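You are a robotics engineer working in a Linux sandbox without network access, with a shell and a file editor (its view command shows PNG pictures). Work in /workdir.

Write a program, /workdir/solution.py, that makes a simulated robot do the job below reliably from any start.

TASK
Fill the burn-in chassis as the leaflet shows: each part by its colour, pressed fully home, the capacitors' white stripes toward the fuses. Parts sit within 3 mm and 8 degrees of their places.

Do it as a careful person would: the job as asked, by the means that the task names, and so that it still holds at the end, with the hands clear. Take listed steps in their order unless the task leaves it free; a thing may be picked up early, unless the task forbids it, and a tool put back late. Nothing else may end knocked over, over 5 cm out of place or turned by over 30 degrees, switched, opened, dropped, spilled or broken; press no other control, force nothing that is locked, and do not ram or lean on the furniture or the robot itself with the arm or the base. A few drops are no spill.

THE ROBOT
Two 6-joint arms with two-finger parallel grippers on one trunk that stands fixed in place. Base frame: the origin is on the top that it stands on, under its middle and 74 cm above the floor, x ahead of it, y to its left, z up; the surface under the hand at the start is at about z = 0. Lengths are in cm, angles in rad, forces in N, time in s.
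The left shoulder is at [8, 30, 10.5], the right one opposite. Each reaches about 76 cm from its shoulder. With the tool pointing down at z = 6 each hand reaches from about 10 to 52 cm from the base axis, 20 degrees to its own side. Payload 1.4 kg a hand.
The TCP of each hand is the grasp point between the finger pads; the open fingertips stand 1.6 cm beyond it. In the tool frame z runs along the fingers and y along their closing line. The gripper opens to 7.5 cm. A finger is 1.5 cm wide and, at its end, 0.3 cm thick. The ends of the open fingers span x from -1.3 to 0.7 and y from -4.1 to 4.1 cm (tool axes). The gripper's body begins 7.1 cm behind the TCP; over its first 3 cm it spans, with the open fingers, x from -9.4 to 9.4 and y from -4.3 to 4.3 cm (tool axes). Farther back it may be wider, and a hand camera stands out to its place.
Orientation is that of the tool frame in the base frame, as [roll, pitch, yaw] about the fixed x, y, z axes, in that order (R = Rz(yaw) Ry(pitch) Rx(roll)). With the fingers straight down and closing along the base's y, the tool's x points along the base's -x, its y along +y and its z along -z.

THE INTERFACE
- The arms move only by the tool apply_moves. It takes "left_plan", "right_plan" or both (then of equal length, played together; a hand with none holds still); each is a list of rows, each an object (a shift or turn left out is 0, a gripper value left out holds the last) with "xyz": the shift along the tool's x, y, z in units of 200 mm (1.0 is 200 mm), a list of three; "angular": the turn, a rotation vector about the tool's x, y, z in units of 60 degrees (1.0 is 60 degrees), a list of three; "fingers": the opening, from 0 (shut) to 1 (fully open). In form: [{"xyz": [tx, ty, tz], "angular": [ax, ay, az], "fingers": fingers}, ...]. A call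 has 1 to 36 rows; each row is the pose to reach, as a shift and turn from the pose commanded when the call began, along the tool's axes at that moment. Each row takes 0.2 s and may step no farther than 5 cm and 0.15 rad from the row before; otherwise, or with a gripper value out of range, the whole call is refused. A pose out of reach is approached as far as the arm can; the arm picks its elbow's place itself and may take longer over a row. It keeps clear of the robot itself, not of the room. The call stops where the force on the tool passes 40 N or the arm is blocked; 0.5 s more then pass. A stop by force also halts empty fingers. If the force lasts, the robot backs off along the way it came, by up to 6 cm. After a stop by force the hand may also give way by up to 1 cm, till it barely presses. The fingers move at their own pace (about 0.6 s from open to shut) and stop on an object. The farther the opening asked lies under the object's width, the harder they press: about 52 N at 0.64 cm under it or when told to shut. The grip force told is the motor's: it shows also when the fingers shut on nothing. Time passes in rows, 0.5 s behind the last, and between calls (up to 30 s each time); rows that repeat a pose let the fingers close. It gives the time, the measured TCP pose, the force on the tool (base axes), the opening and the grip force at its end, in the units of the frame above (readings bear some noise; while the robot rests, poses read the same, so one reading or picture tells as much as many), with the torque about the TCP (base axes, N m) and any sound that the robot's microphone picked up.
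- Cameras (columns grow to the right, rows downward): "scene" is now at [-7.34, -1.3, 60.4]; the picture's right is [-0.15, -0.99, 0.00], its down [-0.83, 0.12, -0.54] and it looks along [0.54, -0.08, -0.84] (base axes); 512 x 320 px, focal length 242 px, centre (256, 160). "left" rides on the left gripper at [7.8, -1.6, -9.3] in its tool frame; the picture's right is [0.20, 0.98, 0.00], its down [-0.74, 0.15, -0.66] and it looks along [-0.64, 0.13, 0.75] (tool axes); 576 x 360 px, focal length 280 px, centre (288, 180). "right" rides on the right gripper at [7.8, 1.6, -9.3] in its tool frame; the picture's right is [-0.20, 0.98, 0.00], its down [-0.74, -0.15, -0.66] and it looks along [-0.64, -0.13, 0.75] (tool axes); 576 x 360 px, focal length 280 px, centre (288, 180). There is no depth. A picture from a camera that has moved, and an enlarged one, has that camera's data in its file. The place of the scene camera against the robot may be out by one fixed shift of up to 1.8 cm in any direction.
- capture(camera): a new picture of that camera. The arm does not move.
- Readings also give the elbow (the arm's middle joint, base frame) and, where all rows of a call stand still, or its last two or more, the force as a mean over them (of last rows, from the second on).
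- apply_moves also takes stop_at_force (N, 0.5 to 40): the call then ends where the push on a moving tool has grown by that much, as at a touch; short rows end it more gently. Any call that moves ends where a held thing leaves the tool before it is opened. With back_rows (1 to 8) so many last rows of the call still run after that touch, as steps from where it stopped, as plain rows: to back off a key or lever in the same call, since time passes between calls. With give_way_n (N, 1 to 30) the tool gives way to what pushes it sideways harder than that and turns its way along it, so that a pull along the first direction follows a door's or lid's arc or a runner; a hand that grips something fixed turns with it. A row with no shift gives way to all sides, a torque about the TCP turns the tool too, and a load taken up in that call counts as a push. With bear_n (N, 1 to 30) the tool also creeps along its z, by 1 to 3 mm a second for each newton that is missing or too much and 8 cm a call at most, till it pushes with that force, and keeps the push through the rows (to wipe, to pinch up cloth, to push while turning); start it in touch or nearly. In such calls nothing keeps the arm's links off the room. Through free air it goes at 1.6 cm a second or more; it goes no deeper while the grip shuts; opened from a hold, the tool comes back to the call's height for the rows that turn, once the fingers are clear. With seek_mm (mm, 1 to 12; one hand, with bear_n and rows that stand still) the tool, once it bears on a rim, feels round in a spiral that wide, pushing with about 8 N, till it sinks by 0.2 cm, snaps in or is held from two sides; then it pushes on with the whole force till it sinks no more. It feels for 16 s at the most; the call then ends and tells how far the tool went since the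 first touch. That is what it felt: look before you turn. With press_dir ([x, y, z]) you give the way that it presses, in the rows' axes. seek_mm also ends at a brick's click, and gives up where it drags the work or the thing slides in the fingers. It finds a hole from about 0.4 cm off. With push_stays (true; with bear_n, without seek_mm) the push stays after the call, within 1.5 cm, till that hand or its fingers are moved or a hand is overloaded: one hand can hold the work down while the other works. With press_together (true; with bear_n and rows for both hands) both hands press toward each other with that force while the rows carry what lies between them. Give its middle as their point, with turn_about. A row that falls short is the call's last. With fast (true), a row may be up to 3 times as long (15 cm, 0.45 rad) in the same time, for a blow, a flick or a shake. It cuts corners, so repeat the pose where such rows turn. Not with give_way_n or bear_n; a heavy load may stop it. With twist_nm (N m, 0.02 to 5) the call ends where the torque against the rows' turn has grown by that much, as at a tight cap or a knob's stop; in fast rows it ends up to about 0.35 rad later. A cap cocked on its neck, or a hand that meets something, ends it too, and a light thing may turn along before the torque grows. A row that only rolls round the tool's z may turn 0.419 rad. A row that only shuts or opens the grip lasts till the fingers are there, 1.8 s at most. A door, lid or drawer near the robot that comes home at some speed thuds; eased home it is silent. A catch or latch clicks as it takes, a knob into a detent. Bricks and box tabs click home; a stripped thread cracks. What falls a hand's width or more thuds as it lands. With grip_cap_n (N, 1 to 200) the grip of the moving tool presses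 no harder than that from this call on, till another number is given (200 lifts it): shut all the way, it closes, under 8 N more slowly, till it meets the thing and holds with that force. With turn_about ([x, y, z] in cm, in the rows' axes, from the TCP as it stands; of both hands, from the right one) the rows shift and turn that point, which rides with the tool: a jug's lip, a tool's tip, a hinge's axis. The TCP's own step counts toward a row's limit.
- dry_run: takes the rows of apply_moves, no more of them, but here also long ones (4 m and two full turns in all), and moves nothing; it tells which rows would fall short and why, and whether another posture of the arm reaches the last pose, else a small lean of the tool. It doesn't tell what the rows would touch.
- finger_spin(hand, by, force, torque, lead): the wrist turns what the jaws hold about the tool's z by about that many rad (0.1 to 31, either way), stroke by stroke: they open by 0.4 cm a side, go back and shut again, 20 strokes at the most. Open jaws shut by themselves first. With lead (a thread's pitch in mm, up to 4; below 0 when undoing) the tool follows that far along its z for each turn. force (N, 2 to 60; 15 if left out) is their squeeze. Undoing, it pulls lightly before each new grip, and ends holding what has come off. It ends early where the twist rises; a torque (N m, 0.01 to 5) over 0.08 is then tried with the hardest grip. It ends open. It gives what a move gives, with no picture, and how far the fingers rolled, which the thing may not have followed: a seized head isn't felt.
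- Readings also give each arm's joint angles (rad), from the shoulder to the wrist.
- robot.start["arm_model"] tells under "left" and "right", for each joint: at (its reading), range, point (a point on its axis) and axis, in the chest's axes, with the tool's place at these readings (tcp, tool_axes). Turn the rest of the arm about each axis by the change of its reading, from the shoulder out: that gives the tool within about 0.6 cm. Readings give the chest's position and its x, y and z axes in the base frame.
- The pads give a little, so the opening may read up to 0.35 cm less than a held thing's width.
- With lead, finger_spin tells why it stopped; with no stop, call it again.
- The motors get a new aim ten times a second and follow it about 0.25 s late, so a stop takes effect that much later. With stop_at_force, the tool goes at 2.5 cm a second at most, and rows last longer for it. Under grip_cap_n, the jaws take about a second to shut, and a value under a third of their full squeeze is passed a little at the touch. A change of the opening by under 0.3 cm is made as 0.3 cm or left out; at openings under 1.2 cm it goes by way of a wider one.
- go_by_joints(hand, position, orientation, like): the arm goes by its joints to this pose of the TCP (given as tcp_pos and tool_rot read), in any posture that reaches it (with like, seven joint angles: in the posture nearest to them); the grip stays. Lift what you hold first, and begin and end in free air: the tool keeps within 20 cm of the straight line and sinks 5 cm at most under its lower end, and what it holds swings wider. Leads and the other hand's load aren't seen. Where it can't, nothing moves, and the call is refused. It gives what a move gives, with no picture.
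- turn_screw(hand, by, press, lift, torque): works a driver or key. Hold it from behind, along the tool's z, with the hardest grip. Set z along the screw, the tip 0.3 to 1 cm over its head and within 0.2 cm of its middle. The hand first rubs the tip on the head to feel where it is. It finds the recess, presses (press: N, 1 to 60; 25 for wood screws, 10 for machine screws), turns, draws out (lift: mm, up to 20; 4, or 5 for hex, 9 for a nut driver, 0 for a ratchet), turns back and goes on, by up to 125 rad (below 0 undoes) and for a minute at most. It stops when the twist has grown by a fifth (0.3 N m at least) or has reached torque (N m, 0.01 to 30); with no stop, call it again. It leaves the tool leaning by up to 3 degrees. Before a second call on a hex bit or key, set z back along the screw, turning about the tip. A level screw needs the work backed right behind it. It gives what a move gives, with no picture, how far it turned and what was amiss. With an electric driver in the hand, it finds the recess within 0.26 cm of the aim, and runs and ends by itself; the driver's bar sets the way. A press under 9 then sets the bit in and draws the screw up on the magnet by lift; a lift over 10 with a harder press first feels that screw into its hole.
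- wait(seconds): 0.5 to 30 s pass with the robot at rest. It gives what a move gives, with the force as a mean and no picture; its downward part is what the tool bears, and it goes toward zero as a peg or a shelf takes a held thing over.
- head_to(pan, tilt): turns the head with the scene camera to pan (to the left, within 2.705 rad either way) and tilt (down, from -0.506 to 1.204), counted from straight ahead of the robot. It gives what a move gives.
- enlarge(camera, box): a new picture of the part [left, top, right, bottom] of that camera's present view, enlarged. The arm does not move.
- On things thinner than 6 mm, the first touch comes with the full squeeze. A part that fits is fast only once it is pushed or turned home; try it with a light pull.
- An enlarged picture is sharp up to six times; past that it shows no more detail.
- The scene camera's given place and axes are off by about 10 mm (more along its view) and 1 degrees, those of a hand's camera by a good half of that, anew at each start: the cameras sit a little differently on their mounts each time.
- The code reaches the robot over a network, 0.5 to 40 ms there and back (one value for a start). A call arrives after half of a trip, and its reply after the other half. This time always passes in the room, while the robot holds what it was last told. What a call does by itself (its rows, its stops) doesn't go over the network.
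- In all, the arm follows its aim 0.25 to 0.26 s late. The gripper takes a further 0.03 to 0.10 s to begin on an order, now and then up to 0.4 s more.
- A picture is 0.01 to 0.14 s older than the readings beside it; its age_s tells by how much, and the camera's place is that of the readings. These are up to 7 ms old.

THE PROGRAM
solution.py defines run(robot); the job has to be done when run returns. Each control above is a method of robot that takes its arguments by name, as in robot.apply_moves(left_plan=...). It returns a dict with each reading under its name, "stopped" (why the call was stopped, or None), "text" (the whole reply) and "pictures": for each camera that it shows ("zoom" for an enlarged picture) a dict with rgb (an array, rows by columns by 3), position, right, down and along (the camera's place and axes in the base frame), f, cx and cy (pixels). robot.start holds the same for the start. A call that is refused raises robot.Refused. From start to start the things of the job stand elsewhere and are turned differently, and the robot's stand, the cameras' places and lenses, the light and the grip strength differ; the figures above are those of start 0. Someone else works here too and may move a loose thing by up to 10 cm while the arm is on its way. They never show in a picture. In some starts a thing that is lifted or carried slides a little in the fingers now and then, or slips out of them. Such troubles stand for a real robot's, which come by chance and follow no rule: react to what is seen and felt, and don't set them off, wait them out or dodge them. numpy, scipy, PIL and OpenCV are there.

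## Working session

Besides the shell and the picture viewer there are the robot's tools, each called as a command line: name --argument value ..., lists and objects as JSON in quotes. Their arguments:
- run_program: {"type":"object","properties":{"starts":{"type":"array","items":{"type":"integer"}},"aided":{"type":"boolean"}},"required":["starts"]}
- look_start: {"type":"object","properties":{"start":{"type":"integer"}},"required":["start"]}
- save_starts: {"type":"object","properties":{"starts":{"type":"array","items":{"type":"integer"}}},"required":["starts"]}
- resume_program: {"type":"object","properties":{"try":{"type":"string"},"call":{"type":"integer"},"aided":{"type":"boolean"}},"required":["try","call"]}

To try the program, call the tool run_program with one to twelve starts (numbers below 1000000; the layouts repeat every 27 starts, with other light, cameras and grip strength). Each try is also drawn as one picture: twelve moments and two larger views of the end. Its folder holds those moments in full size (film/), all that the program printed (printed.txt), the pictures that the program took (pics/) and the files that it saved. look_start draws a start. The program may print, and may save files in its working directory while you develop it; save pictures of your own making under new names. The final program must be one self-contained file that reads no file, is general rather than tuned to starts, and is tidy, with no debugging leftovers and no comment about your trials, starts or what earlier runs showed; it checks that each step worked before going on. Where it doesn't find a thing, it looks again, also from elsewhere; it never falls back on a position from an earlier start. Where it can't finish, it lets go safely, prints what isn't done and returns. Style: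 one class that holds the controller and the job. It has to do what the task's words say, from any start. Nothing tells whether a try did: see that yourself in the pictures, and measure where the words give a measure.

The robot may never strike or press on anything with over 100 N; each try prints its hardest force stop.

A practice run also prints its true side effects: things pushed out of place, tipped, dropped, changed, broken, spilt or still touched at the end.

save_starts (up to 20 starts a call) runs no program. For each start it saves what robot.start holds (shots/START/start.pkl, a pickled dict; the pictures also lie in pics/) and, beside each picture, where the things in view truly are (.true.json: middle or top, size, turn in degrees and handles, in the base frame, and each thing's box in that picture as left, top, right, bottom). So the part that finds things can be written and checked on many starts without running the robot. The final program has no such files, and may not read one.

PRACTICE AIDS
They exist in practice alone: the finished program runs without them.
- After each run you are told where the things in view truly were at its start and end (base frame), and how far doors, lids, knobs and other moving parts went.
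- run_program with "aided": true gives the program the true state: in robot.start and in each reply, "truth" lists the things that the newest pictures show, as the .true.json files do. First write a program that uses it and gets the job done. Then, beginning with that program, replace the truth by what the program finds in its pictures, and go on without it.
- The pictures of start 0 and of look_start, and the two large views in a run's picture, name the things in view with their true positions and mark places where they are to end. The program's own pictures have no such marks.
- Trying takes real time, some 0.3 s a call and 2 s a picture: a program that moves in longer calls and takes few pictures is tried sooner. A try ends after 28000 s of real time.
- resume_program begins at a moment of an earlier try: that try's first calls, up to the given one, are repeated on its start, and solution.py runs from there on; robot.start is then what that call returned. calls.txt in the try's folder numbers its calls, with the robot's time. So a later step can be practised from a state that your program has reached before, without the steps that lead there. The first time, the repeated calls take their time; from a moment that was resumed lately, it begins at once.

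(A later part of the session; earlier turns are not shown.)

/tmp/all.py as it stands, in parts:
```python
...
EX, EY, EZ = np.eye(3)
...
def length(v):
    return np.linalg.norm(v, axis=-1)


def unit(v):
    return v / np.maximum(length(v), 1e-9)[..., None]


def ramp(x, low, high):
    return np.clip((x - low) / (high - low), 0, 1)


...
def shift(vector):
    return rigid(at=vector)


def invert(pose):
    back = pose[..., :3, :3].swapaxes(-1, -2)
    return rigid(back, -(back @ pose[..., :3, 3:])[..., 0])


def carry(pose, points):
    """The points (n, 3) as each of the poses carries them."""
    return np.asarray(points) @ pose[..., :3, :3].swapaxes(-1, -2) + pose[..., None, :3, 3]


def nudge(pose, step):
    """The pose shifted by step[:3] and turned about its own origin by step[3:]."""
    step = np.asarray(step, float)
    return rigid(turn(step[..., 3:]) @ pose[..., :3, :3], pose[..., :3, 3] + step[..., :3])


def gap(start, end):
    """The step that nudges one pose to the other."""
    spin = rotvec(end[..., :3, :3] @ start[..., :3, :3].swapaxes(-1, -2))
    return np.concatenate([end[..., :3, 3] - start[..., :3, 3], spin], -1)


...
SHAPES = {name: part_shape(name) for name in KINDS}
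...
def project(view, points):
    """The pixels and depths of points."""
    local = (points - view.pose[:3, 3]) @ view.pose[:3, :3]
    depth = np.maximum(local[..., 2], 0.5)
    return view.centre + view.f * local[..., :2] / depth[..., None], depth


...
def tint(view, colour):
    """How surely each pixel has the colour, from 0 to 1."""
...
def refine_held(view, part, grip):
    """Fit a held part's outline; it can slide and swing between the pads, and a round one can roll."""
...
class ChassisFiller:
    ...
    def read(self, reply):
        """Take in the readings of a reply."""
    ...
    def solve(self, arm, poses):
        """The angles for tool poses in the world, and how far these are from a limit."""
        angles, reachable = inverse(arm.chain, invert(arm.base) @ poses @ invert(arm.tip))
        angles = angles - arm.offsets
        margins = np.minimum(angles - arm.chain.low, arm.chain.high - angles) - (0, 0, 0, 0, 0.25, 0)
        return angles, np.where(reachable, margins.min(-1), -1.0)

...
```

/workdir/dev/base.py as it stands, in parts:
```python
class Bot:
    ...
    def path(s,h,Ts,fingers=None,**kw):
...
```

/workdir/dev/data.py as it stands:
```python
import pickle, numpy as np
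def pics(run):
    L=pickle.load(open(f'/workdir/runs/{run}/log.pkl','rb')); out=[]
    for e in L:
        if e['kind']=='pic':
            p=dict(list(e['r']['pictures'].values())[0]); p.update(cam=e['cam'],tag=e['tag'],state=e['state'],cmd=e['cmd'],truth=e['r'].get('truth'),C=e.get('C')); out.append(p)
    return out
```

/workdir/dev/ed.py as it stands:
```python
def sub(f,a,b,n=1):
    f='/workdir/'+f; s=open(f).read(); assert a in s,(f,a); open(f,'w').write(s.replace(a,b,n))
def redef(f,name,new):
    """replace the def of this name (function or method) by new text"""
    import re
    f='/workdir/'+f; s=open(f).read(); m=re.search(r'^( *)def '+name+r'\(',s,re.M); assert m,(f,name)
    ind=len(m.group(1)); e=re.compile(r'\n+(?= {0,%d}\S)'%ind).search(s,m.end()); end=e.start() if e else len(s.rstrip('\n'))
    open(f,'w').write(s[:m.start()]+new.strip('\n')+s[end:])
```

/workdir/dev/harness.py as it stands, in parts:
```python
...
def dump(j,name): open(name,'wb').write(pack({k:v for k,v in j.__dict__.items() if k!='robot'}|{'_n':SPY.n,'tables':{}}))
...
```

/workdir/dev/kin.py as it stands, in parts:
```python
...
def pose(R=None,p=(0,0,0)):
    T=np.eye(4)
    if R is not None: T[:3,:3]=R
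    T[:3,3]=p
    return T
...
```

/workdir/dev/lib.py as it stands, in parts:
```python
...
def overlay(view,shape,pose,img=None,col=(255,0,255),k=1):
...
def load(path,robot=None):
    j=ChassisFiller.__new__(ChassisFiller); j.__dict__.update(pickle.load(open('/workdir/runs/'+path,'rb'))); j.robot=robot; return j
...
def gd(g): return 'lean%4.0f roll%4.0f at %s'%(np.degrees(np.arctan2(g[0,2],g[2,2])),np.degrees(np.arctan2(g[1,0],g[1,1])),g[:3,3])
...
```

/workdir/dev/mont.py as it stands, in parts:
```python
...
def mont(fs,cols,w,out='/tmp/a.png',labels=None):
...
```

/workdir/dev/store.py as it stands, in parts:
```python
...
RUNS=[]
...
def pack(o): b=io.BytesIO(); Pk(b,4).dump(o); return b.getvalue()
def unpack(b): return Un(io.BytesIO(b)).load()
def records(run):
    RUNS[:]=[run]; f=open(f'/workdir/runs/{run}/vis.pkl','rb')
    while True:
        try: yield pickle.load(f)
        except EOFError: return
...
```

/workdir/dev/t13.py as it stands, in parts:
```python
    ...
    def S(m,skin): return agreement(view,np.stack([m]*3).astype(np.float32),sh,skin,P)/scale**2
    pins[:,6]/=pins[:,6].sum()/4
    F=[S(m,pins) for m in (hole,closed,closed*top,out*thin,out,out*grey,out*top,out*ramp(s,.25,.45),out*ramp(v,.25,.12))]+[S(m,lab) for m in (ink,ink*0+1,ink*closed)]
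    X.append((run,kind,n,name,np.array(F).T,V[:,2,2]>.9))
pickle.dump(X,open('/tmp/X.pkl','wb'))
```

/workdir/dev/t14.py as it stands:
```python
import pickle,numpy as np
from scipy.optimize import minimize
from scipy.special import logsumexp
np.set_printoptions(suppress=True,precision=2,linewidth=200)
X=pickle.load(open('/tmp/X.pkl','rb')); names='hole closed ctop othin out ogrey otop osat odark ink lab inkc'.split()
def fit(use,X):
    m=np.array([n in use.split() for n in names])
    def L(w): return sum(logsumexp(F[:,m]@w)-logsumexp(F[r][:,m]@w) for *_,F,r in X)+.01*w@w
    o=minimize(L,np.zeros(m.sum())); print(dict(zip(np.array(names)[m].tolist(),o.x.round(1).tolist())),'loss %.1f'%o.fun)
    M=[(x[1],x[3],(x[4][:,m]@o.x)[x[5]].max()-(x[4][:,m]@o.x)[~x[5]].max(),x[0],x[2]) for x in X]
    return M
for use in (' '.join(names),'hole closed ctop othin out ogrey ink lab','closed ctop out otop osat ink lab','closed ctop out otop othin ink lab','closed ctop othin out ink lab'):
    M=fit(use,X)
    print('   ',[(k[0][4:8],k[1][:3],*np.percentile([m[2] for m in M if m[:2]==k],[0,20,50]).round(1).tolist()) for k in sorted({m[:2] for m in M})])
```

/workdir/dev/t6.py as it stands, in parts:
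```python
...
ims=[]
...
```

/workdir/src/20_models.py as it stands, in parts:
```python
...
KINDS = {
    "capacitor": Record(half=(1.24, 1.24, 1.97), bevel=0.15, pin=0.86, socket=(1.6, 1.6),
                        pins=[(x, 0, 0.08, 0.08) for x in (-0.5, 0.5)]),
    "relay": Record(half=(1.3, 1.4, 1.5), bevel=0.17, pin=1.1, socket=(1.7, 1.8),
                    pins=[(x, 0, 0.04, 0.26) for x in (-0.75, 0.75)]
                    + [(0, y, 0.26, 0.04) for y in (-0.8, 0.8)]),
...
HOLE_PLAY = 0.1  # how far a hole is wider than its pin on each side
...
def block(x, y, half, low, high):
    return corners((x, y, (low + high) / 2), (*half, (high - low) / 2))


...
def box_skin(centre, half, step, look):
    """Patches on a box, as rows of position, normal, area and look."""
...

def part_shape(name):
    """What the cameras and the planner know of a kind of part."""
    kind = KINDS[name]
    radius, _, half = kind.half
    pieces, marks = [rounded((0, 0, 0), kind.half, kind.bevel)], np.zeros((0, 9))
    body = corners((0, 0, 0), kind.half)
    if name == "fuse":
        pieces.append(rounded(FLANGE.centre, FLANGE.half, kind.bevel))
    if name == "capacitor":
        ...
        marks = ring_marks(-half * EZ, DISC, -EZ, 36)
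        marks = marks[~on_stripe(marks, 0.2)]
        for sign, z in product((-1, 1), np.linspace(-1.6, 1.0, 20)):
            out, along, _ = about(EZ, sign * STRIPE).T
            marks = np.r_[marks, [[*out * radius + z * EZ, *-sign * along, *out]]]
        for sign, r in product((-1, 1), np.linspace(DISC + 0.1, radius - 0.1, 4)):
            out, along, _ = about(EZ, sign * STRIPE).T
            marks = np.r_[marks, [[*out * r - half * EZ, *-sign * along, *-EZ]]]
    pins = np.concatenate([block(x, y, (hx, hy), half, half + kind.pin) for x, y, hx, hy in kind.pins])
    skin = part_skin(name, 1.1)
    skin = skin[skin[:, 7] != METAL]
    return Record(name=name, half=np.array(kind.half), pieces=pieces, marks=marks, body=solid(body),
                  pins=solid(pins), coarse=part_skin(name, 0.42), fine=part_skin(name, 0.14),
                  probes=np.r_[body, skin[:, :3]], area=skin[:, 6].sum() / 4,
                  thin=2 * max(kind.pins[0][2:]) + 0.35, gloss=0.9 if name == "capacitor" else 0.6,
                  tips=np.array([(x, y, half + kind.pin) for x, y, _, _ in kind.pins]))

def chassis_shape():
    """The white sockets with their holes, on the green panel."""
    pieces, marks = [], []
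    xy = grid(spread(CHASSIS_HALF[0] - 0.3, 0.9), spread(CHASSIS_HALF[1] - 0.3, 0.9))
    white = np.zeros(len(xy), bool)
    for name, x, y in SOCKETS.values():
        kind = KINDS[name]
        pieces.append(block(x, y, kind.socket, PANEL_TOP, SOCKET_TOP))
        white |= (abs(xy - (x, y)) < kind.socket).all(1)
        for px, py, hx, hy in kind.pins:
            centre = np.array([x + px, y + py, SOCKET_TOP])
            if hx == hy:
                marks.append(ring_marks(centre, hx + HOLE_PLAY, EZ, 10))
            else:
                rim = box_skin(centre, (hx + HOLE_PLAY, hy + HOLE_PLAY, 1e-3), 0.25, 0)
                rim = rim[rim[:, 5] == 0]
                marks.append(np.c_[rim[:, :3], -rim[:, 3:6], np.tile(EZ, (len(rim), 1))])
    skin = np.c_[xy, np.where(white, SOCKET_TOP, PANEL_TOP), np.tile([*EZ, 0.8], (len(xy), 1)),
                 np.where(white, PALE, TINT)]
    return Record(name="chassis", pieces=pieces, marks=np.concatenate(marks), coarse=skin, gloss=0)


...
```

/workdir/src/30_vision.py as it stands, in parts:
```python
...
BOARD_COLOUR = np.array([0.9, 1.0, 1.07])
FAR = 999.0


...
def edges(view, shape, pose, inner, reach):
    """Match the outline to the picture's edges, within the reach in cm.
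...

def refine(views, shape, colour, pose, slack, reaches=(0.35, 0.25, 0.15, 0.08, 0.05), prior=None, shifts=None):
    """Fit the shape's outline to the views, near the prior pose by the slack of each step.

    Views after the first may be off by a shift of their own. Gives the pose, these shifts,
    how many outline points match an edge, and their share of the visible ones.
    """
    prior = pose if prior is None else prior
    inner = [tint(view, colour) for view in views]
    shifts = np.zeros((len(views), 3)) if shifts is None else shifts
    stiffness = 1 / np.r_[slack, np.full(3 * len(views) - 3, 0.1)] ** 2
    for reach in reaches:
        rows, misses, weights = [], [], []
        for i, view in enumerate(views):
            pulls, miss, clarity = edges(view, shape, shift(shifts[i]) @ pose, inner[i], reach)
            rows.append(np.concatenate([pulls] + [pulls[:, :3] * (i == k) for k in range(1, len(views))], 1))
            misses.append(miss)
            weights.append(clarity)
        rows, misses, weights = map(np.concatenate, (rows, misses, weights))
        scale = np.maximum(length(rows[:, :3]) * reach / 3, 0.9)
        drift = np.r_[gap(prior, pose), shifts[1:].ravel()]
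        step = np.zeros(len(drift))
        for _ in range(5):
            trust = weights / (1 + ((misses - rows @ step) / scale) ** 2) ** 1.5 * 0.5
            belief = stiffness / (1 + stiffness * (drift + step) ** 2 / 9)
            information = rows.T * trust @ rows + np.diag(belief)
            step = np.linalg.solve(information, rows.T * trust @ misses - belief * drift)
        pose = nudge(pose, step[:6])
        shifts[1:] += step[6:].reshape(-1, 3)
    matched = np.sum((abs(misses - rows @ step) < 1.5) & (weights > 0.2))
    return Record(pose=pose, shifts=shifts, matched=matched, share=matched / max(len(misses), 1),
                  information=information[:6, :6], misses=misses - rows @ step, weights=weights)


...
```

```bash
cd /workdir; python3 - <<'E'
import re
s=open('dev/t13.py').read()
s=s.replace("F=[S(m,pins) for m in (hole,closed,closed*top,out*thin,out,out*grey,out*top,out*ramp(s,.25,.45),out*ramp(v,.25,.12))]","F=[S(m,pins) for m in (top,own*0+1,own,thin,(1-own)*ramp(s,.25,.45),grey,top*(1-own),hole,ramp(v,.25,.12))]")
s=s.replace("X.append((run,kind,n,name,np.array(F).T,V[:,2,2]>.9))","X.append((run,kind,n,name,(pv,colour,P),np.array(F).T,V[:,2,2]>.9))")
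open('dev/t13.py','w').write(s)
s=open('dev/t14.py').read()
s=s.replace("'hole closed ctop othin out ogrey otop osat odark ink lab inkc'","'top one own thin sat grey topn hole dark ink lab inkc'").replace('x[4]','x[-2]').replace('x[5]','x[-1]')
s=re.sub(r"for use in \(.*\):","for use in (' '.join(names),'top one ink lab','top one sat ink lab','top one sat thin ink lab','topn one own sat ink lab','top one sat hole ink lab','top one sat own ink lab'):",s)
open('dev/t14.py','w').write(s)
E
python3 dev/t13.py; python3 dev/t14.py
```

```text
{'top': 0.3, 'one': -4.9, 'own': 2.2, 'thin': 5.7, 'sat': -3.8, 'grey': 0.4, 'topn': 0.9, 'hole': 6.4, 'dark': 4.0, 'ink': 6.7, 'lab': -4.4, 'inkc': 1.9} loss 44.1
    [('held', 'fus', 3.1, 4.3, 4.7), ('held', 'lin', -0.6, 1.0, 4.9), ('held', 'rel', -0.6, 3.2, 5.1), ('offe', 'fus', 3.2, 3.2, 3.2), ('offe', 'lin', -1.6, 1.7, 3.9), ('offe', 'rel', -1.8, 1.0, 3.5), ('gnis', 'fus', 2.8, 5.3, 6.9), ('gnis', 'lin', 0.0, 4.1, 5.1), ('gnis', 'rel', -6.0, 3.3, 4.8)]
{'top': 6.0, 'one': -3.9, 'ink': 9.0, 'lab': -5.2} loss 57.2
    [('held', 'fus', 1.7, 4.4, 4.7), ('held', 'lin', -1.6, -0.1, 4.9), ('held', 'rel', -0.5, 2.5, 5.2), ('offe', 'fus', 2.5, 2.5, 2.5), ('offe', 'lin', -1.4, 0.3, 1.4), ('offe', 'rel', -1.3, 0.3, 3.0), ('gnis', 'fus', 2.4, 4.9, 6.1), ('gnis', 'lin', -1.1, 3.6, 4.9), ('gnis', 'rel', -7.1, 3.4, 4.7)]
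{'top': 5.5, 'one': -3.4, 'sat': -6.1, 'ink': 9.1, 'lab': -5.3} loss 54.8
    [('held', 'fus', 2.0, 4.3, 4.5), ('held', 'lin', -0.8, -0.2, 4.8), ('held', 'rel', -0.4, 3.1, 5.1), ('offe', 'fus', 2.6, 2.6, 2.6), ('offe', 'lin', -1.4, 0.6, 1.5), ('offe', 'rel', -1.2, 0.2, 3.1), ('gnis', 'fus', 2.7, 4.7, 6.1), ('gnis', 'lin', -1.0, 3.4, 4.6), ('gnis', 'rel', -6.9, 3.7, 4.6)]
{'top': 3.7, 'one': -3.5, 'thin': 2.1, 'sat': -6.0, 'ink': 9.0, 'lab': -5.5} loss 53.7
    [('held', 'fus', 2.6, 4.1, 4.4), ('held', 'lin', -1.2, -0.4, 5.1), ('held', 'rel', -0.8, 2.9, 5.1), ('offe', 'fus', 2.5, 2.5, 2.5), ('offe', 'lin', -0.8, 0.4, 1.2), ('offe', 'rel', -0.7, 0.5, 3.3), ('gnis', 'fus', 2.4, 4.8, 6.2), ('gnis', 'lin', -1.0, 3.7, 4.9), ('gnis', 'rel', -7.3, 3.5, 4.6)]
{'one': -4.0, 'own': 2.0, 'sat': -6.0, 'topn': 6.3, 'ink': 9.5, 'lab': -5.3} loss 55.0
    [('held', 'fus', 2.2, 4.3, 4.5), ('held', 'lin', -1.0, -0.1, 4.8), ('held', 'rel', -0.7, 3.3, 4.6), ('offe', 'fus', 2.9, 2.9, 2.9), ('offe', 'lin', -1.4, 0.6, 1.5), ('offe', 'rel', -1.4, 0.3, 3.3), ('gnis', 'fus', 2.3, 4.8, 6.0), ('gnis', 'lin', -0.3, 3.7, 5.1), ('gnis', 'rel', -7.1, 3.3, 4.0)]
{'top': 4.5, 'one': -3.1, 'sat': -5.9, 'hole': 5.1, 'ink': 8.7, 'lab': -4.3} loss 49.0
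    [('held', 'fus', 2.5, 4.6, 4.9), ('held', 'lin', -0.5, 0.9, 5.0), ('held', 'rel', 0.4, 3.5, 5.2), ('offe', 'fus', 3.1, 3.1, 3.1), ('offe', 'lin', -2.7, 2.4, 3.3), ('offe', 'rel', -2.0, 0.3, 2.8), ('gnis', 'fus', 3.0, 5.3, 6.0), ('gnis', 'lin', -0.8, 2.6, 4.8), ('gnis', 'rel', -6.9, 4.0, 4.8)]
{'top': 6.4, 'one': -4.0, 'own': 1.8, 'sat': -6.3, 'ink': 9.5, 'lab': -5.0} loss 53.9
    [('held', 'fus', 2.1, 4.3, 4.5), ('held', 'lin', -0.8, 0.1, 4.8), ('held', 'rel', -0.4, 2.7, 4.6), ('offe', 'fus', 3.0, 3.0, 3.0), ('offe', 'lin', -1.7, 0.7, 1.6), ('offe', 'rel', -1.4, 0.3, 3.2), ('gnis', 'fus', 2.4, 4.8, 6.1), ('gnis', 'lin', -0.4, 3.8, 5.1), ('gnis', 'rel', -6.9, 3.5, 4.2)]
```

```bash
cd /workdir; cat > /tmp/a.py <<'E'
exec(open('/workdir/dev/lib.py').read())
X=pickle.load(open('/tmp/X.pkl','rb')); w=np.array([4.5,-3.1,0,0,-5.9,0,0,5.1,0,8.7,-4.3,0]); ims=[];lab=[]
for run,kind,n,name,(pv,colour,P),F,r in X:
    s=F@w; m=s[r].max()-s[~r].max()
    if m<.8:
        RUNS[:]=[run]; view=unpack(pv); shape=SHAPES[name]; pose=P[r][s[r].argmax()]
        im=overlay(view,shape,pose); c=project(view,pose[:3,3])[0]; k=int(view.f/project(view,pose[:3,3])[1]*3)
        ims.append(cv2.getRectSubPix(im,(k*16//5,k*2),tuple(map(float,c)))); lab.append(f'{run[9:]}:{n} {kind[:6]} {m:.1f}')
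mont(ims[:25],5,280,labels=lab); print(len(ims))
E
python3 /tmp/a.py
```

```text
20
```

View /tmp/a.png

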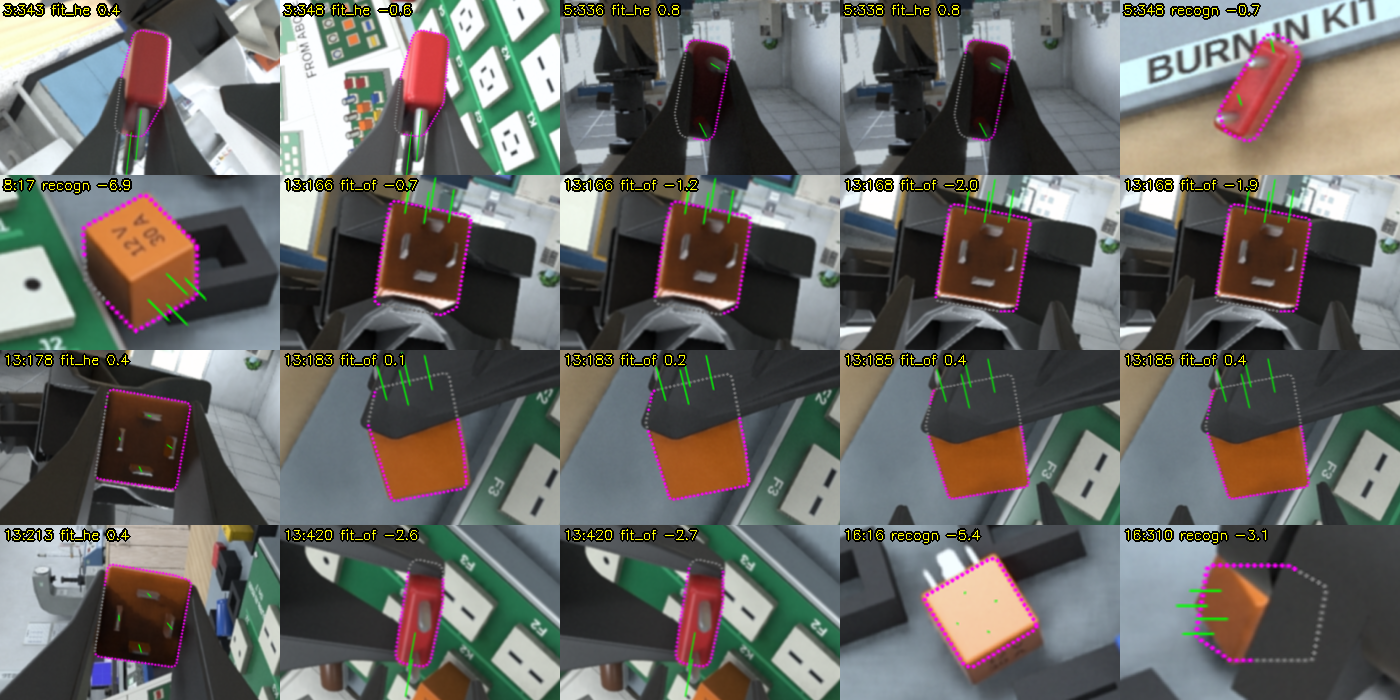

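```bash
cd /workdir; head -c 1500 dev/t5.py; echo; for i in 6 7 8 9 10; do echo "--t$i"; head -c 420 dev/t$i.py; echo; done; cat > /tmp/a.py <<'E'
exec(open('/workdir/dev/lib.py').read())
D=pickle.load(open('/tmp/ori.pkl','rb')); ims=[];lab=[]
for run,kind,n,name,colour,e,flip,width,pv,pose,f,tilt in D:
    if name=='link' and kind=='fit_held' and (e>.25) :
        RUNS[:]=[run]; view=unpack(pv); shape=SHAPES[name]
        im=overlay(view,shape,pose,k=2); c=project(view,pose[:3,3])[0]*2; k=int(view.f/project(view,pose[:3,3])[1]*2.3*2)
        ims.append(cv2.getRectSubPix(im,(k*16//5,k*2),tuple(map(float,c)))); lab.append(f'{run[9:]}:{n} e{e:.2f} w{width}')
mont(ims[:12],3,500,labels=lab); print(len(ims))
E
python3 /tmp/a.py
```

```text
exec(open('/workdir/dev/lib.py').read())
CASES=pickle.load(open('/tmp/cases2.pkl','rb'))
PAR={'capacitor':dict(hz=1.9,bev=.15,stripe=.58,disc=.95),'relay':dict(hz=1.5,bev=.12,hx=1.3),'link':dict(hz=1.3,bev=.3,hx=.6),'fuse':dict(hz=1.1,bev=.08,hx=.45,hy=1.45,fh=.2,fx=.55)}
def cost(name,P,show=False):
    global STRIPE,DISC
    k=KINDS[name]; k.half=(P.get('hx',k.half[0]),P.get('hy',k.half[1]),P['hz']); k.bevel=P['bev']; STRIPE=P.get('stripe',STRIPE); DISC=P.get('disc',DISC)
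    if name=='fuse': FLANGE.half=(P['fx'],1.55,P['fh']); FLANGE.centre=(0,0,P['fh']-P['hz'])
    S=part_shape(name); m=[];w=[];dz=[]
    for n,c in enumerate(CASES):
        if c.name!=name or n in(4,6,10): continue
        for v,o in zip(c.views,c.fit.shifts):
            r=refine([v],S,c.col,shift(o)@c.fit.pose,[1,1,1,.1,.1,.1],(.2,.15,.15,.15)); m.append(r.misses); w.append(r.weights)
            X=r.pose; dz.append((length(X[:3,3]+X[:3,2]*k.pin/2-v.pose[:3,3])/length(c.c-v.pose[:3,3])-1)*100)
    m=np.concatenate(m); w=np.concatenate(w)
    if show: print('   depth % err',np.round(dz,1),np.median(abs(m[w>.5])))
    return np.sum(w*np.log(1+(m/.5)**2))/w.sum()
for name,par in PAR.items():
    for d in(.06,.04,.02,.02):
        for k in par:
            c=[cost(name,par|{k:max(par[k]+s*d,.001)}) for s in(-1,0,1)]; cur=c[0]+c[2]-2*c[1]
            par[k]+=d*(np.clip((c[0]-c[2])/2/cur,-1.5,1.5) if cur>0 else np.sign(c[0]-c[2])); par[k]=max(par[k],.001)
    print(name,{k:round(float(v),3) for k,v in par.ite
--t6
exec(open('/workdir/dev/lib.py').read())
ims=[]
for run in sys.argv[1:]:
    j=load(run+'/pre.pkl'); V=pickle.load(open(f'/workdir/runs/{run}/views.pkl','rb')); j.loose=[]; it=iter(V['tiles']); t0=time.time(); calls=[]
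    def look(eye,target,zoom):
        if zoom==2: return make_view(next(it),j.head.pose,j.head.gains)
        vs=[make_view(p,j.head.pose,j.head.gains) for p in V['zooms']]; d=[length(project(v,target
--t7
exec(open('/workdir/dev/lib.py').read())
def gd(g): return 'lean %4.0f close %s at %s'%(np.degrees(np.arctan2(g[0,2],g[2,2])),g[1,:2].round(1),g[[0,2],3].round(1))
for run in sys.argv[1:]:
    j=load(run+'/pre.pkl'); j.loose=pickle.load(open(f'/tmp/loose_{run}.pkl','rb')); j.tables={}
    j.meetings=j.stand@rigid(Rotation.random(3000,random_state=j.rng).as_matrix(),j.rng.uniform(*MEETING_ZONE,(3000,3)))
    for name 
--t8
exec(open('/workdir/dev/lib.py').read())
for run in sys.argv[1:]:
    j=load(run+'/state.pkl'); D=pickle.load(open(f'/workdir/runs/{run}/d.pkl','rb')); arm=j.arms[1]
    E={}
    prev=None
    for d in D:
        if d['cam'] is None: prev=None; continue
        T=d['cam']@invert(arm.mount); ang=d['q']-PLAY*d['sense']
        g=gap(j.tool(arm,ang),T)
        E.setdefault('abs',[]).append(g)
        if prev is not None
--t9
exec(open('/workdir/dev/lib.py').read())
R=[];M=[]
for run in ('023_start0','023_start5'):
    j=load(run+'/state.pkl'); D=pickle.load(open(f'/workdir/runs/{run}/d.pkl','rb')); arm=j.arms[1]
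    for i in range(1,len(D)):
        a,b=D[i-1],D[i]
        if b['tag']=='relax': R.append(np.r_[(b['q']-a['q'])*a['sense'],(a['aim']-a['q'])*a['sense']])
        if b['tag']=='move':
            mv=abs(b['step'])>.001
        
--t10
exec(open('/workdir/dev/lib.py').read())
j=load('024_start0/end.pkl')
C=[(88,1,'blue',G(-90,-61,[.8,0,.73])),(90,1,'blue',G(-91,-62,[.84,0,.85])),(174,0,'blue',G(-18,60,[-.79,0,1.62])),(178,0,'blue',G(-16,61,[-.66,0,1.63])),
(740,0,'blue',G(0,61,[-.15,0,2.42])),(743,0,'blue',G(0,61,[-.15,0,2.42])),(757,1,'blue',G(150,-59,[-1.24,0,1.65])),(772,0,'blue',G(-18,61,[-.77,0,1.72])),
(824,0,'brown',G(-90,-105,[.87,0,.54])),
13
```

View /tmp/a.png

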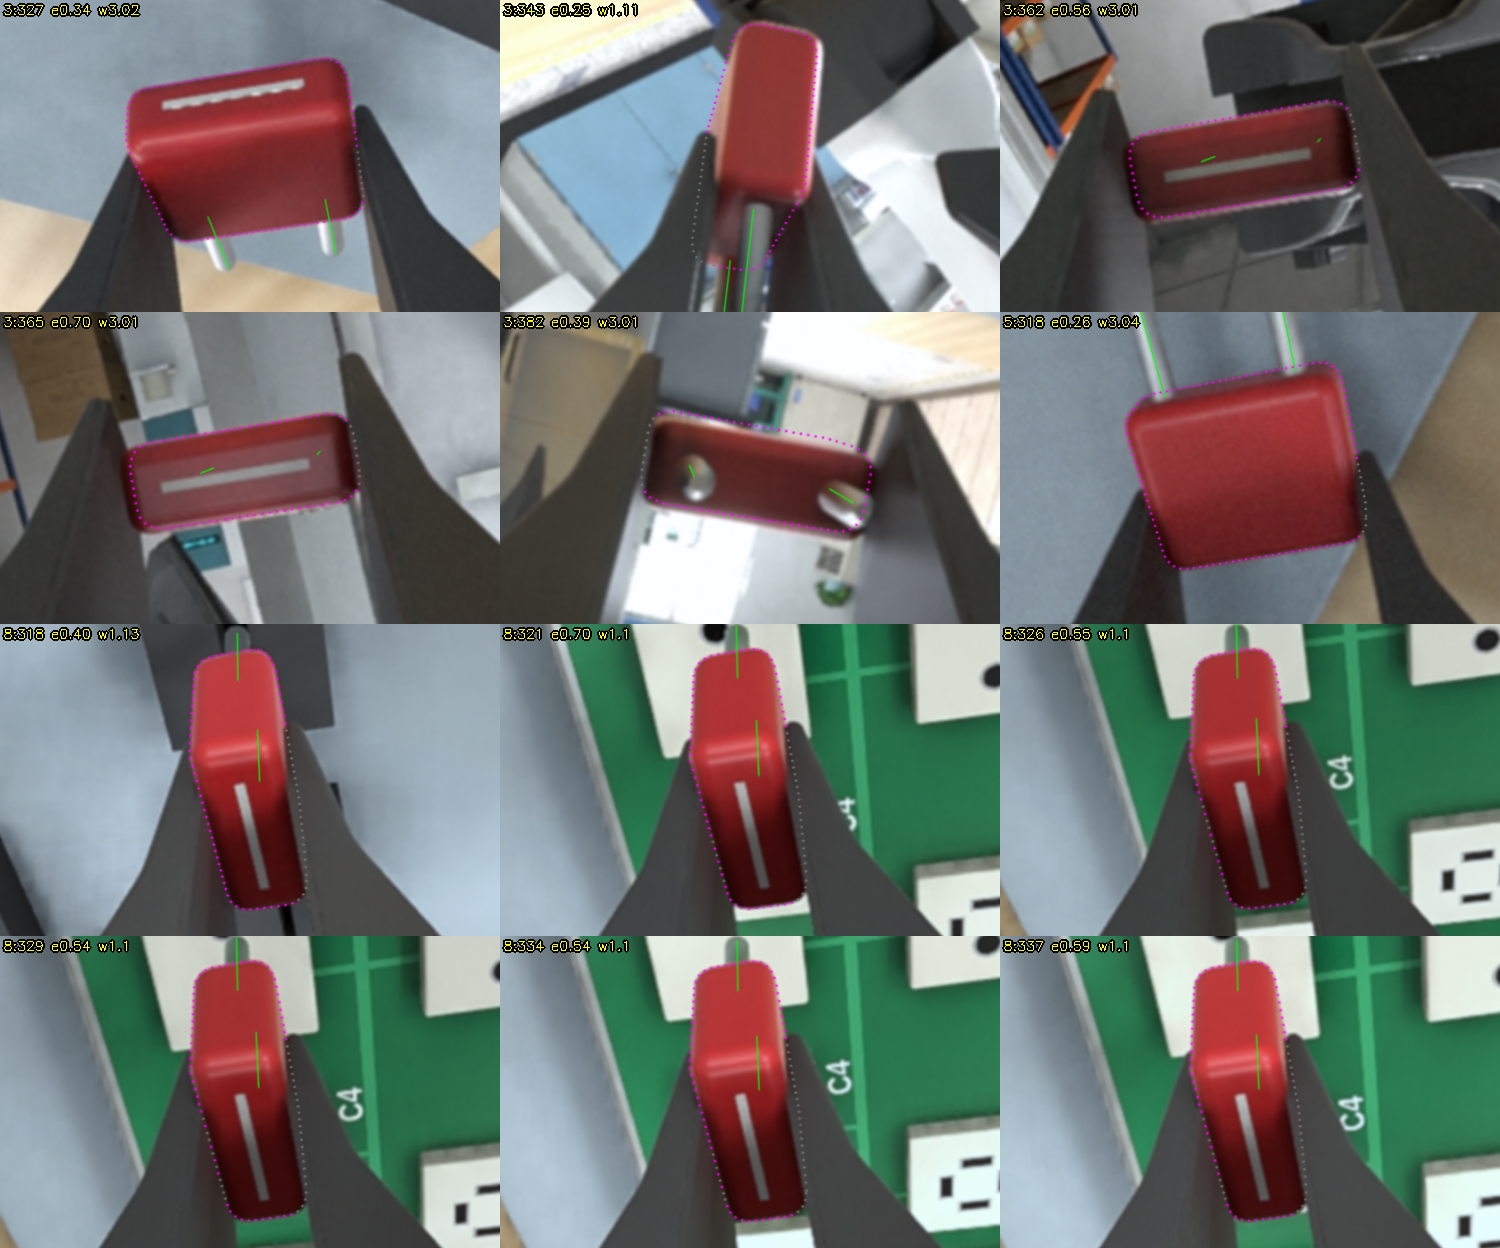

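```bash
cd /workdir; cat dev/t6.py | tail -12 | cut -c1-260; ls runs/*/views.pkl; cat > /tmp/a.py <<'E'
exec(open('/workdir/dev/lib.py').read())
D=pickle.load(open('/tmp/ori.pkl','rb')); ims=[]
for run,kind,n,name,colour,e,flip,width,pv,pose,f,tilt in D:
    if name=='link' and kind=='fit_held' and run.endswith('t3') and n in (362,365,379):
        RUNS[:]=[run]; view=unpack(pv); c=project(view,pose[:3,3])[0]
        for im in (view.rgb[...,::-1]**.6*255,np.dstack([tint(view,'red')*255]*3),np.dstack([view.hsv[...,1]*255]*3)):
            ims.append(cv2.getRectSubPix(im.clip(0,255).astype(np.uint8),(192,120),tuple(map(float,c))))
mont(ims,3,480)
E
python3 /tmp/a.py
```

```text
    j=load(run+'/pre.pkl'); V=pickle.load(open(f'/workdir/runs/{run}/views.pkl','rb')); j.loose=[]; it=iter(V['tiles']); t0=time.time(); calls=[]
    def look(eye,target,zoom):
        if zoom==2: return make_view(next(it),j.head.pose,j.head.gains)
        vs=[make_view(p,j.head.pose,j.head.gains) for p in V['zooms']]; d=[length(project(v,target)[0]-v.size/2) for v in vs]; calls.append(round(min(d))); return vs[np.argmin(d)]
    j.look=look; j.park=lambda a:None; j.survey(); print(run,len(j.loose),calls,'t %.1f'%(time.time()-t0)); pickle.dump(j.loose,open(f'/tmp/loose_{run}.pkl','wb'))
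    for t in V['T']:
        p=min(j.loose,key=lambda p:length(p.pose[:3,3]-t['c'])); X=p.pose; S=p.shape; v=p.view; e=X[:3,3]+X[:3,2]*KINDS[S.name].pin/2-t['c']; tilt=np.degrees(np.arccos(-X[2,2]))
        okk=S.name in t['name'] and p.colour in t['name']
        if not okk or length(e)>.4 or abs(tilt-t['tilt'])>8 or p.merit<4: print(len(ims),okk,p.colour[:3],S.name[:4],t['tilt'],(t['yaw']+270)%360-180,e,f'tilt {tilt:3.0f} pin {np.degrees(np.arctan2(X[1,2],X[0,2])):4.0f} m {p.merit:.1f}')
        im=overlay(v,S,X); u,z=project(v,t['c']); r=3.6*v.f/z; M=np.array([[r/60,0,u[0]-r],[0,r/60,u[1]-r]]); im=cv2.warpAffine(im,M,(120,120),flags=cv2.WARP_INVERSE_MAP|cv2.INTER_AREA); cv2.putText(im,str(len(ims)),(2,12),0,.45,(0,255,255)); ims.append(im)
while len(ims)%9: ims.append(ims[0]*0)
cv2.imwrite('/tmp/a.png',np.vstack([np.hstack(ims[i:i+9]) for i in range(0,len(ims),9)]))
runs/022_start0/views.pkl
runs/022_start13/views.pkl
```

View /tmp/a.png

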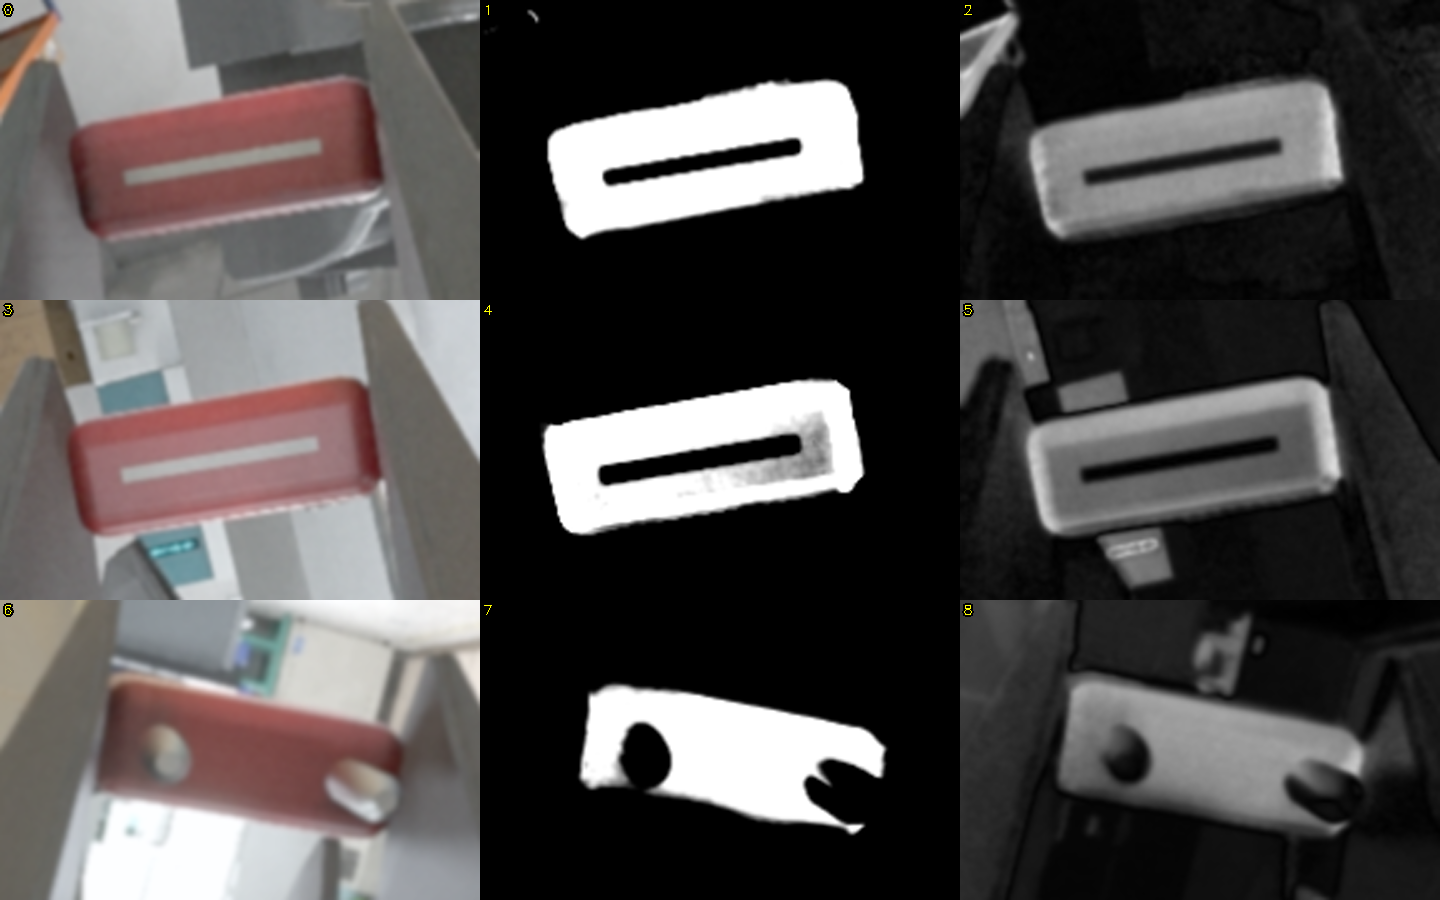

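```bash
cd /workdir; cp -r src /tmp/src_v5; cat > dev/t15.py <<'E'
# held-fit accuracy along/across the line of sight on recorded fit_held calls (/tmp/ori.pkl gives the views)
exec(open('/workdir/dev/lib.py').read())
import os
if not os.path.exists('/tmp/held.pkl'):
    out=[]
    for run in [f'025_start{s}' for s in (0,3,5,8,13,16)]:
        for kind,n,p in records(run):
            if kind!='fit_held': continue
            d=unpack(p); view,part,w=unpack(d['args']); W=d['tools'][int(np.argmin(abs(np.array(d['widths'])-w)))]
            c=[t for t in d['truth'] if part.shape.name in t['name'] and part.colour in t['name']]
            ch=[t for t in d['truth'] if 'chassis' in t['name']]
            if not c: continue
            P=np.array([t['centre'] for t in c])-d['org']; P=carry(invert(W),P); m=carry(d['out'],[[0,0,KINDS[part.shape.name].pin/2]])[0]
            out.append((run,n,pack(view),part.shape.name,part.colour,part.pose,d['out'],w,P[length(P-m).argmin()]))
    pickle.dump(out,open('/tmp/held.pkl','wb'))
R={}
for run,n,pv,name,colour,prior,old,w,truth in pickle.load(open('/tmp/held.pkl','rb')):
    RUNS[:]=[run]; view=unpack(pv); part=Record(shape=SHAPES[name],colour=colour,pose=old); mid=lambda g:carry(g,[[0,0,KINDS[name].pin/2]])[0]
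    if length(mid(old)-truth)>.8 or (run[-2:] in('t3','t5','t8') and n>200 and 0): continue
    los=unit(truth-view.pose[:3,3]); g=shift(-los*((mid(old)-truth)@los))@old; part.pose=g
    fit=refine_held(view,part,g); R.setdefault(name,[]).append(((mid(old)-truth)@los,(mid(fit.pose)-truth)@los,fit.share,getattr(fit,'rim',0)))
for k,v in R.items(): v=np.array(v); print(k,len(v),'old %.2f sd %.2f | new %.2f sd %.2f max %.2f share %.2f rim %.3f sd %.3f'%(v[:,0].mean(),v[:,0].std(),v[:,1].mean(),v[:,1].std(),abs(v[:,1]).max(),v[:,2].mean(),v[:,3].mean(),v[:,3].std()))
E
python3 dev/t15.py
cat > /tmp/e.py <<'E'
exec(open('/workdir/dev/ed.py').read())
redef('src/30_vision.py','refine','''
def refine(views, shape, colour, pose, slack, reaches=(0.35, 0.25, 0.15, 0.08, 0.05), prior=None, shifts=None):
    """Fit the shape's outline to the views, near the prior pose by the slack of each step.

    Gloss and glare may add or take a thin rim, and views after the first may be off by a shift.
    Gives the pose, these shifts, how many outline points match an edge, and their share.
    """
    prior, rim = pose if prior is None else prior, 0.0
    inner = [tint(view, colour) for view in views]
    shifts = np.zeros((len(views), 3)) if shifts is None else shifts
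    stiffness = 1 / np.r_[slack, RIM, np.full(3 * len(views) - 3, 0.1)] ** 2
    for reach in reaches:
        rows, misses, weights = [], [], []
        for i, view in enumerate(views):
            pulls, miss, clarity = edges(view, shape, shift(shifts[i]) @ pose, inner[i], reach)
            own = [pulls[:, :3] * (i == k) for k in range(1, len(views))]
            rows.append(np.concatenate([pulls, length(pulls[:, None, :3])] + own, 1))
            misses.append(miss - rim * rows[-1][:, 6])
            weights.append(clarity)
        rows, misses, weights = map(np.concatenate, (rows, misses, weights))
        scale = np.maximum(rows[:, 6] * reach / 3, 0.9)
        drift = np.r_[gap(prior, pose), rim, shifts[1:].ravel()]
        step = np.zeros(len(drift))
        for _ in range(5):
            trust = weights / (1 + ((misses - rows @ step) / scale) ** 2) ** 1.5 * 0.5
            belief = stiffness / (1 + stiffness * (drift + step) ** 2 / 9)
            step = np.linalg.solve(rows.T * trust @ rows + np.diag(belief), rows.T * trust @ misses - belief * drift)
        pose, rim = nudge(pose, step[:6]), np.clip(rim + step[6], -0.06, 0.06)
        shifts[1:] += step[7:].reshape(-1, 3)
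    matched = np.sum((abs(misses - rows @ step) < 1.5) & (weights > 0.2))
    return Record(pose=pose, shifts=shifts, rim=rim, matched=matched, share=matched / max(len(misses), 1))
''')
sub('src/30_vision.py','FAR = 999.0','FAR = 999.0\nRIM = 0.01')
sub('src/20_models.py','''    pins = np.concatenate([block(x, y, (hx, hy), half, half + kind.pin)''','''    if name == "link":
        marks = oblong_marks(-half * EZ, (0.075, 0.95), -EZ, 0.1)
    pins = np.concatenate([block(x, y, (hx, hy), half, half + kind.pin)''')
sub('src/20_models.py','''def part_shape(name):''','''def oblong_marks(centre, half, normal, step):
    """The edge of an oblong mark, in the same form."""
    rim = box_skin(centre, (*half, 1e-3), step, 0)
    rim = rim[rim[:, 5] == 0]
    return np.c_[rim[:, :3], -rim[:, 3:6], np.tile(normal, (len(rim), 1))]


def part_shape(name):''')
sub('src/20_models.py','''                rim = box_skin(centre, (hx + HOLE_PLAY, hy + HOLE_PLAY, 1e-3), 0.25, 0)
                rim = rim[rim[:, 5] == 0]
                marks.append(np.c_[rim[:, :3], -rim[:, 3:6], np.tile(EZ, (len(rim), 1))])
''','''                marks.append(oblong_marks(centre, (hx + HOLE_PLAY, hy + HOLE_PLAY), EZ, 0.25))
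''')
E
python3 /tmp/e.py; for r in 0.001 0.005 0.01 0.03; do sed -i "s/^RIM = .*/RIM = $r/" src/30_vision.py; echo RIM $r; python3 dev/t15.py; done
```

```text
capacitor 40 old -0.04 sd 0.14 | new -0.04 sd 0.13 max 0.33 share 0.95 rim 0.000 sd 0.000
link 32 old -0.01 sd 0.24 | new -0.02 sd 0.19 max 0.53 share 0.85 rim 0.000 sd 0.000
fuse 37 old -0.01 sd 0.13 | new 0.02 sd 0.08 max 0.19 share 0.92 rim 0.000 sd 0.000
relay 39 old -0.02 sd 0.13 | new -0.01 sd 0.13 max 0.52 share 0.94 rim 0.000 sd 0.000
RIM 0.001
capacitor 40 old -0.04 sd 0.14 | new -0.04 sd 0.14 max 0.34 share 0.95 rim 0.000 sd 0.000
link 32 old -0.01 sd 0.24 | new 0.00 sd 0.25 max 0.96 share 0.86 rim 0.000 sd 0.000
fuse 37 old -0.01 sd 0.13 | new 0.02 sd 0.08 max 0.19 share 0.92 rim -0.000 sd 0.000
relay 39 old -0.02 sd 0.13 | new -0.01 sd 0.13 max 0.52 share 0.94 rim 0.000 sd 0.000
RIM 0.005
capacitor 40 old -0.04 sd 0.14 | new -0.04 sd 0.14 max 0.36 share 0.95 rim 0.002 sd 0.002
link 32 old -0.01 sd 0.24 | new 0.00 sd 0.24 max 0.95 share 0.86 rim 0.001 sd 0.002
fuse 37 old -0.01 sd 0.13 | new 0.02 sd 0.08 max 0.20 share 0.92 rim -0.000 sd 0.001
relay 39 old -0.02 sd 0.13 | new -0.01 sd 0.12 max 0.51 share 0.95 rim 0.000 sd 0.000
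RIM 0.01
capacitor 40 old -0.04 sd 0.14 | new -0.03 sd 0.13 max 0.39 share 0.95 rim 0.003 sd 0.003
link 32 old -0.01 sd 0.24 | new 0.01 sd 0.24 max 0.93 share 0.87 rim 0.001 sd 0.003
fuse 37 old -0.01 sd 0.13 | new 0.02 sd 0.08 max 0.21 share 0.92 rim 0.000 sd 0.003
relay 39 old -0.02 sd 0.13 | new -0.01 sd 0.12 max 0.50 share 0.95 rim 0.000 sd 0.001
RIM 0.03
capacitor 40 old -0.04 sd 0.14 | new -0.02 sd 0.13 max 0.43 share 0.95 rim 0.004 sd 0.006
link 32 old -0.01 sd 0.24 | new -0.00 sd 0.23 max 0.92 share 0.87 rim 0.000 sd 0.006
fuse 37 old -0.01 sd 0.13 | new 0.02 sd 0.12 max 0.24 share 0.92 rim -0.000 sd 0.014
relay 39 old -0.02 sd 0.13 | new 0.00 sd 0.10 max 0.43 share 0.94 rim 0.002 sd 0.007
```

```bash
cd /workdir; sed -i "s/^RIM = .*/RIM = 0.01/" src/30_vision.py; cat > /tmp/a.py <<'E'
exec(open('/workdir/dev/lib.py').read())
ims=[];lab=[]
for run,n,pv,name,colour,prior,old,w,truth in pickle.load(open('/tmp/held.pkl','rb')):
    if name!='link': continue
    RUNS[:]=[run]; view=unpack(pv); part=Record(shape=SHAPES[name],colour=colour,pose=old); mid=lambda g:carry(g,[[0,0,KINDS[name].pin/2]])[0]
    los=unit(truth-view.pose[:3,3]); g=shift(-los*((mid(old)-truth)@los))@old
    fit=refine_held(view,part,g); e=(mid(fit.pose)-truth)@los
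    if abs(e)>.25 or (run.endswith('t3') and n in(362,365,379)):
        print(run,n,gd(g),gd(fit.pose),'%.2f'%e)
        for P in (g,fit.pose):
            im=overlay(view,part.shape,P,k=3); c=project(view,P[:3,3])[0]*3; ims.append(cv2.getRectSubPix(im,(576,360),tuple(map(float,c)))); lab.append(f'{run[9:]}:{n} {e:.2f}')
mont(ims[:12],4,380,labels=lab)
E
python3 /tmp/a.py
```

```text
025_start3 362 lean -35 roll  -0 at [-0.83  0.06  1.64] lean -33 roll  -0 at [-1.39 -0.01  2.38] 0.93
025_start3 365 lean -35 roll   0 at [-0.86  0.09  1.63] lean -34 roll  -0 at [-1.19 -0.01  2.05] 0.54
025_start3 379 lean 150 roll 180 at [-1.18  0.    2.07] lean 150 roll 180 at [-1.24 -0.01  2.31] 0.23
025_start8 318 lean  -2 roll  90 at [-0.09 -0.01  1.49] lean   0 roll  90 at [0.06 0.01 1.26] -0.29
025_start8 321 lean   2 roll  90 at [-0.22 -0.03  1.61] lean   0 roll  90 at [0.01 0.01 1.31] -0.37
025_start8 329 lean   2 roll  90 at [-0.15 -0.02  1.52] lean   0 roll  90 at [0.01 0.01 1.31] -0.26
025_start8 334 lean   0 roll  90 at [-0.13 -0.02  1.5 ] lean  -0 roll  90 at [0.03 0.01 1.28] -0.27
025_start8 337 lean   1 roll  90 at [-0.16 -0.02  1.53] lean   0 roll  90 at [0.01 0.01 1.31] -0.27
```

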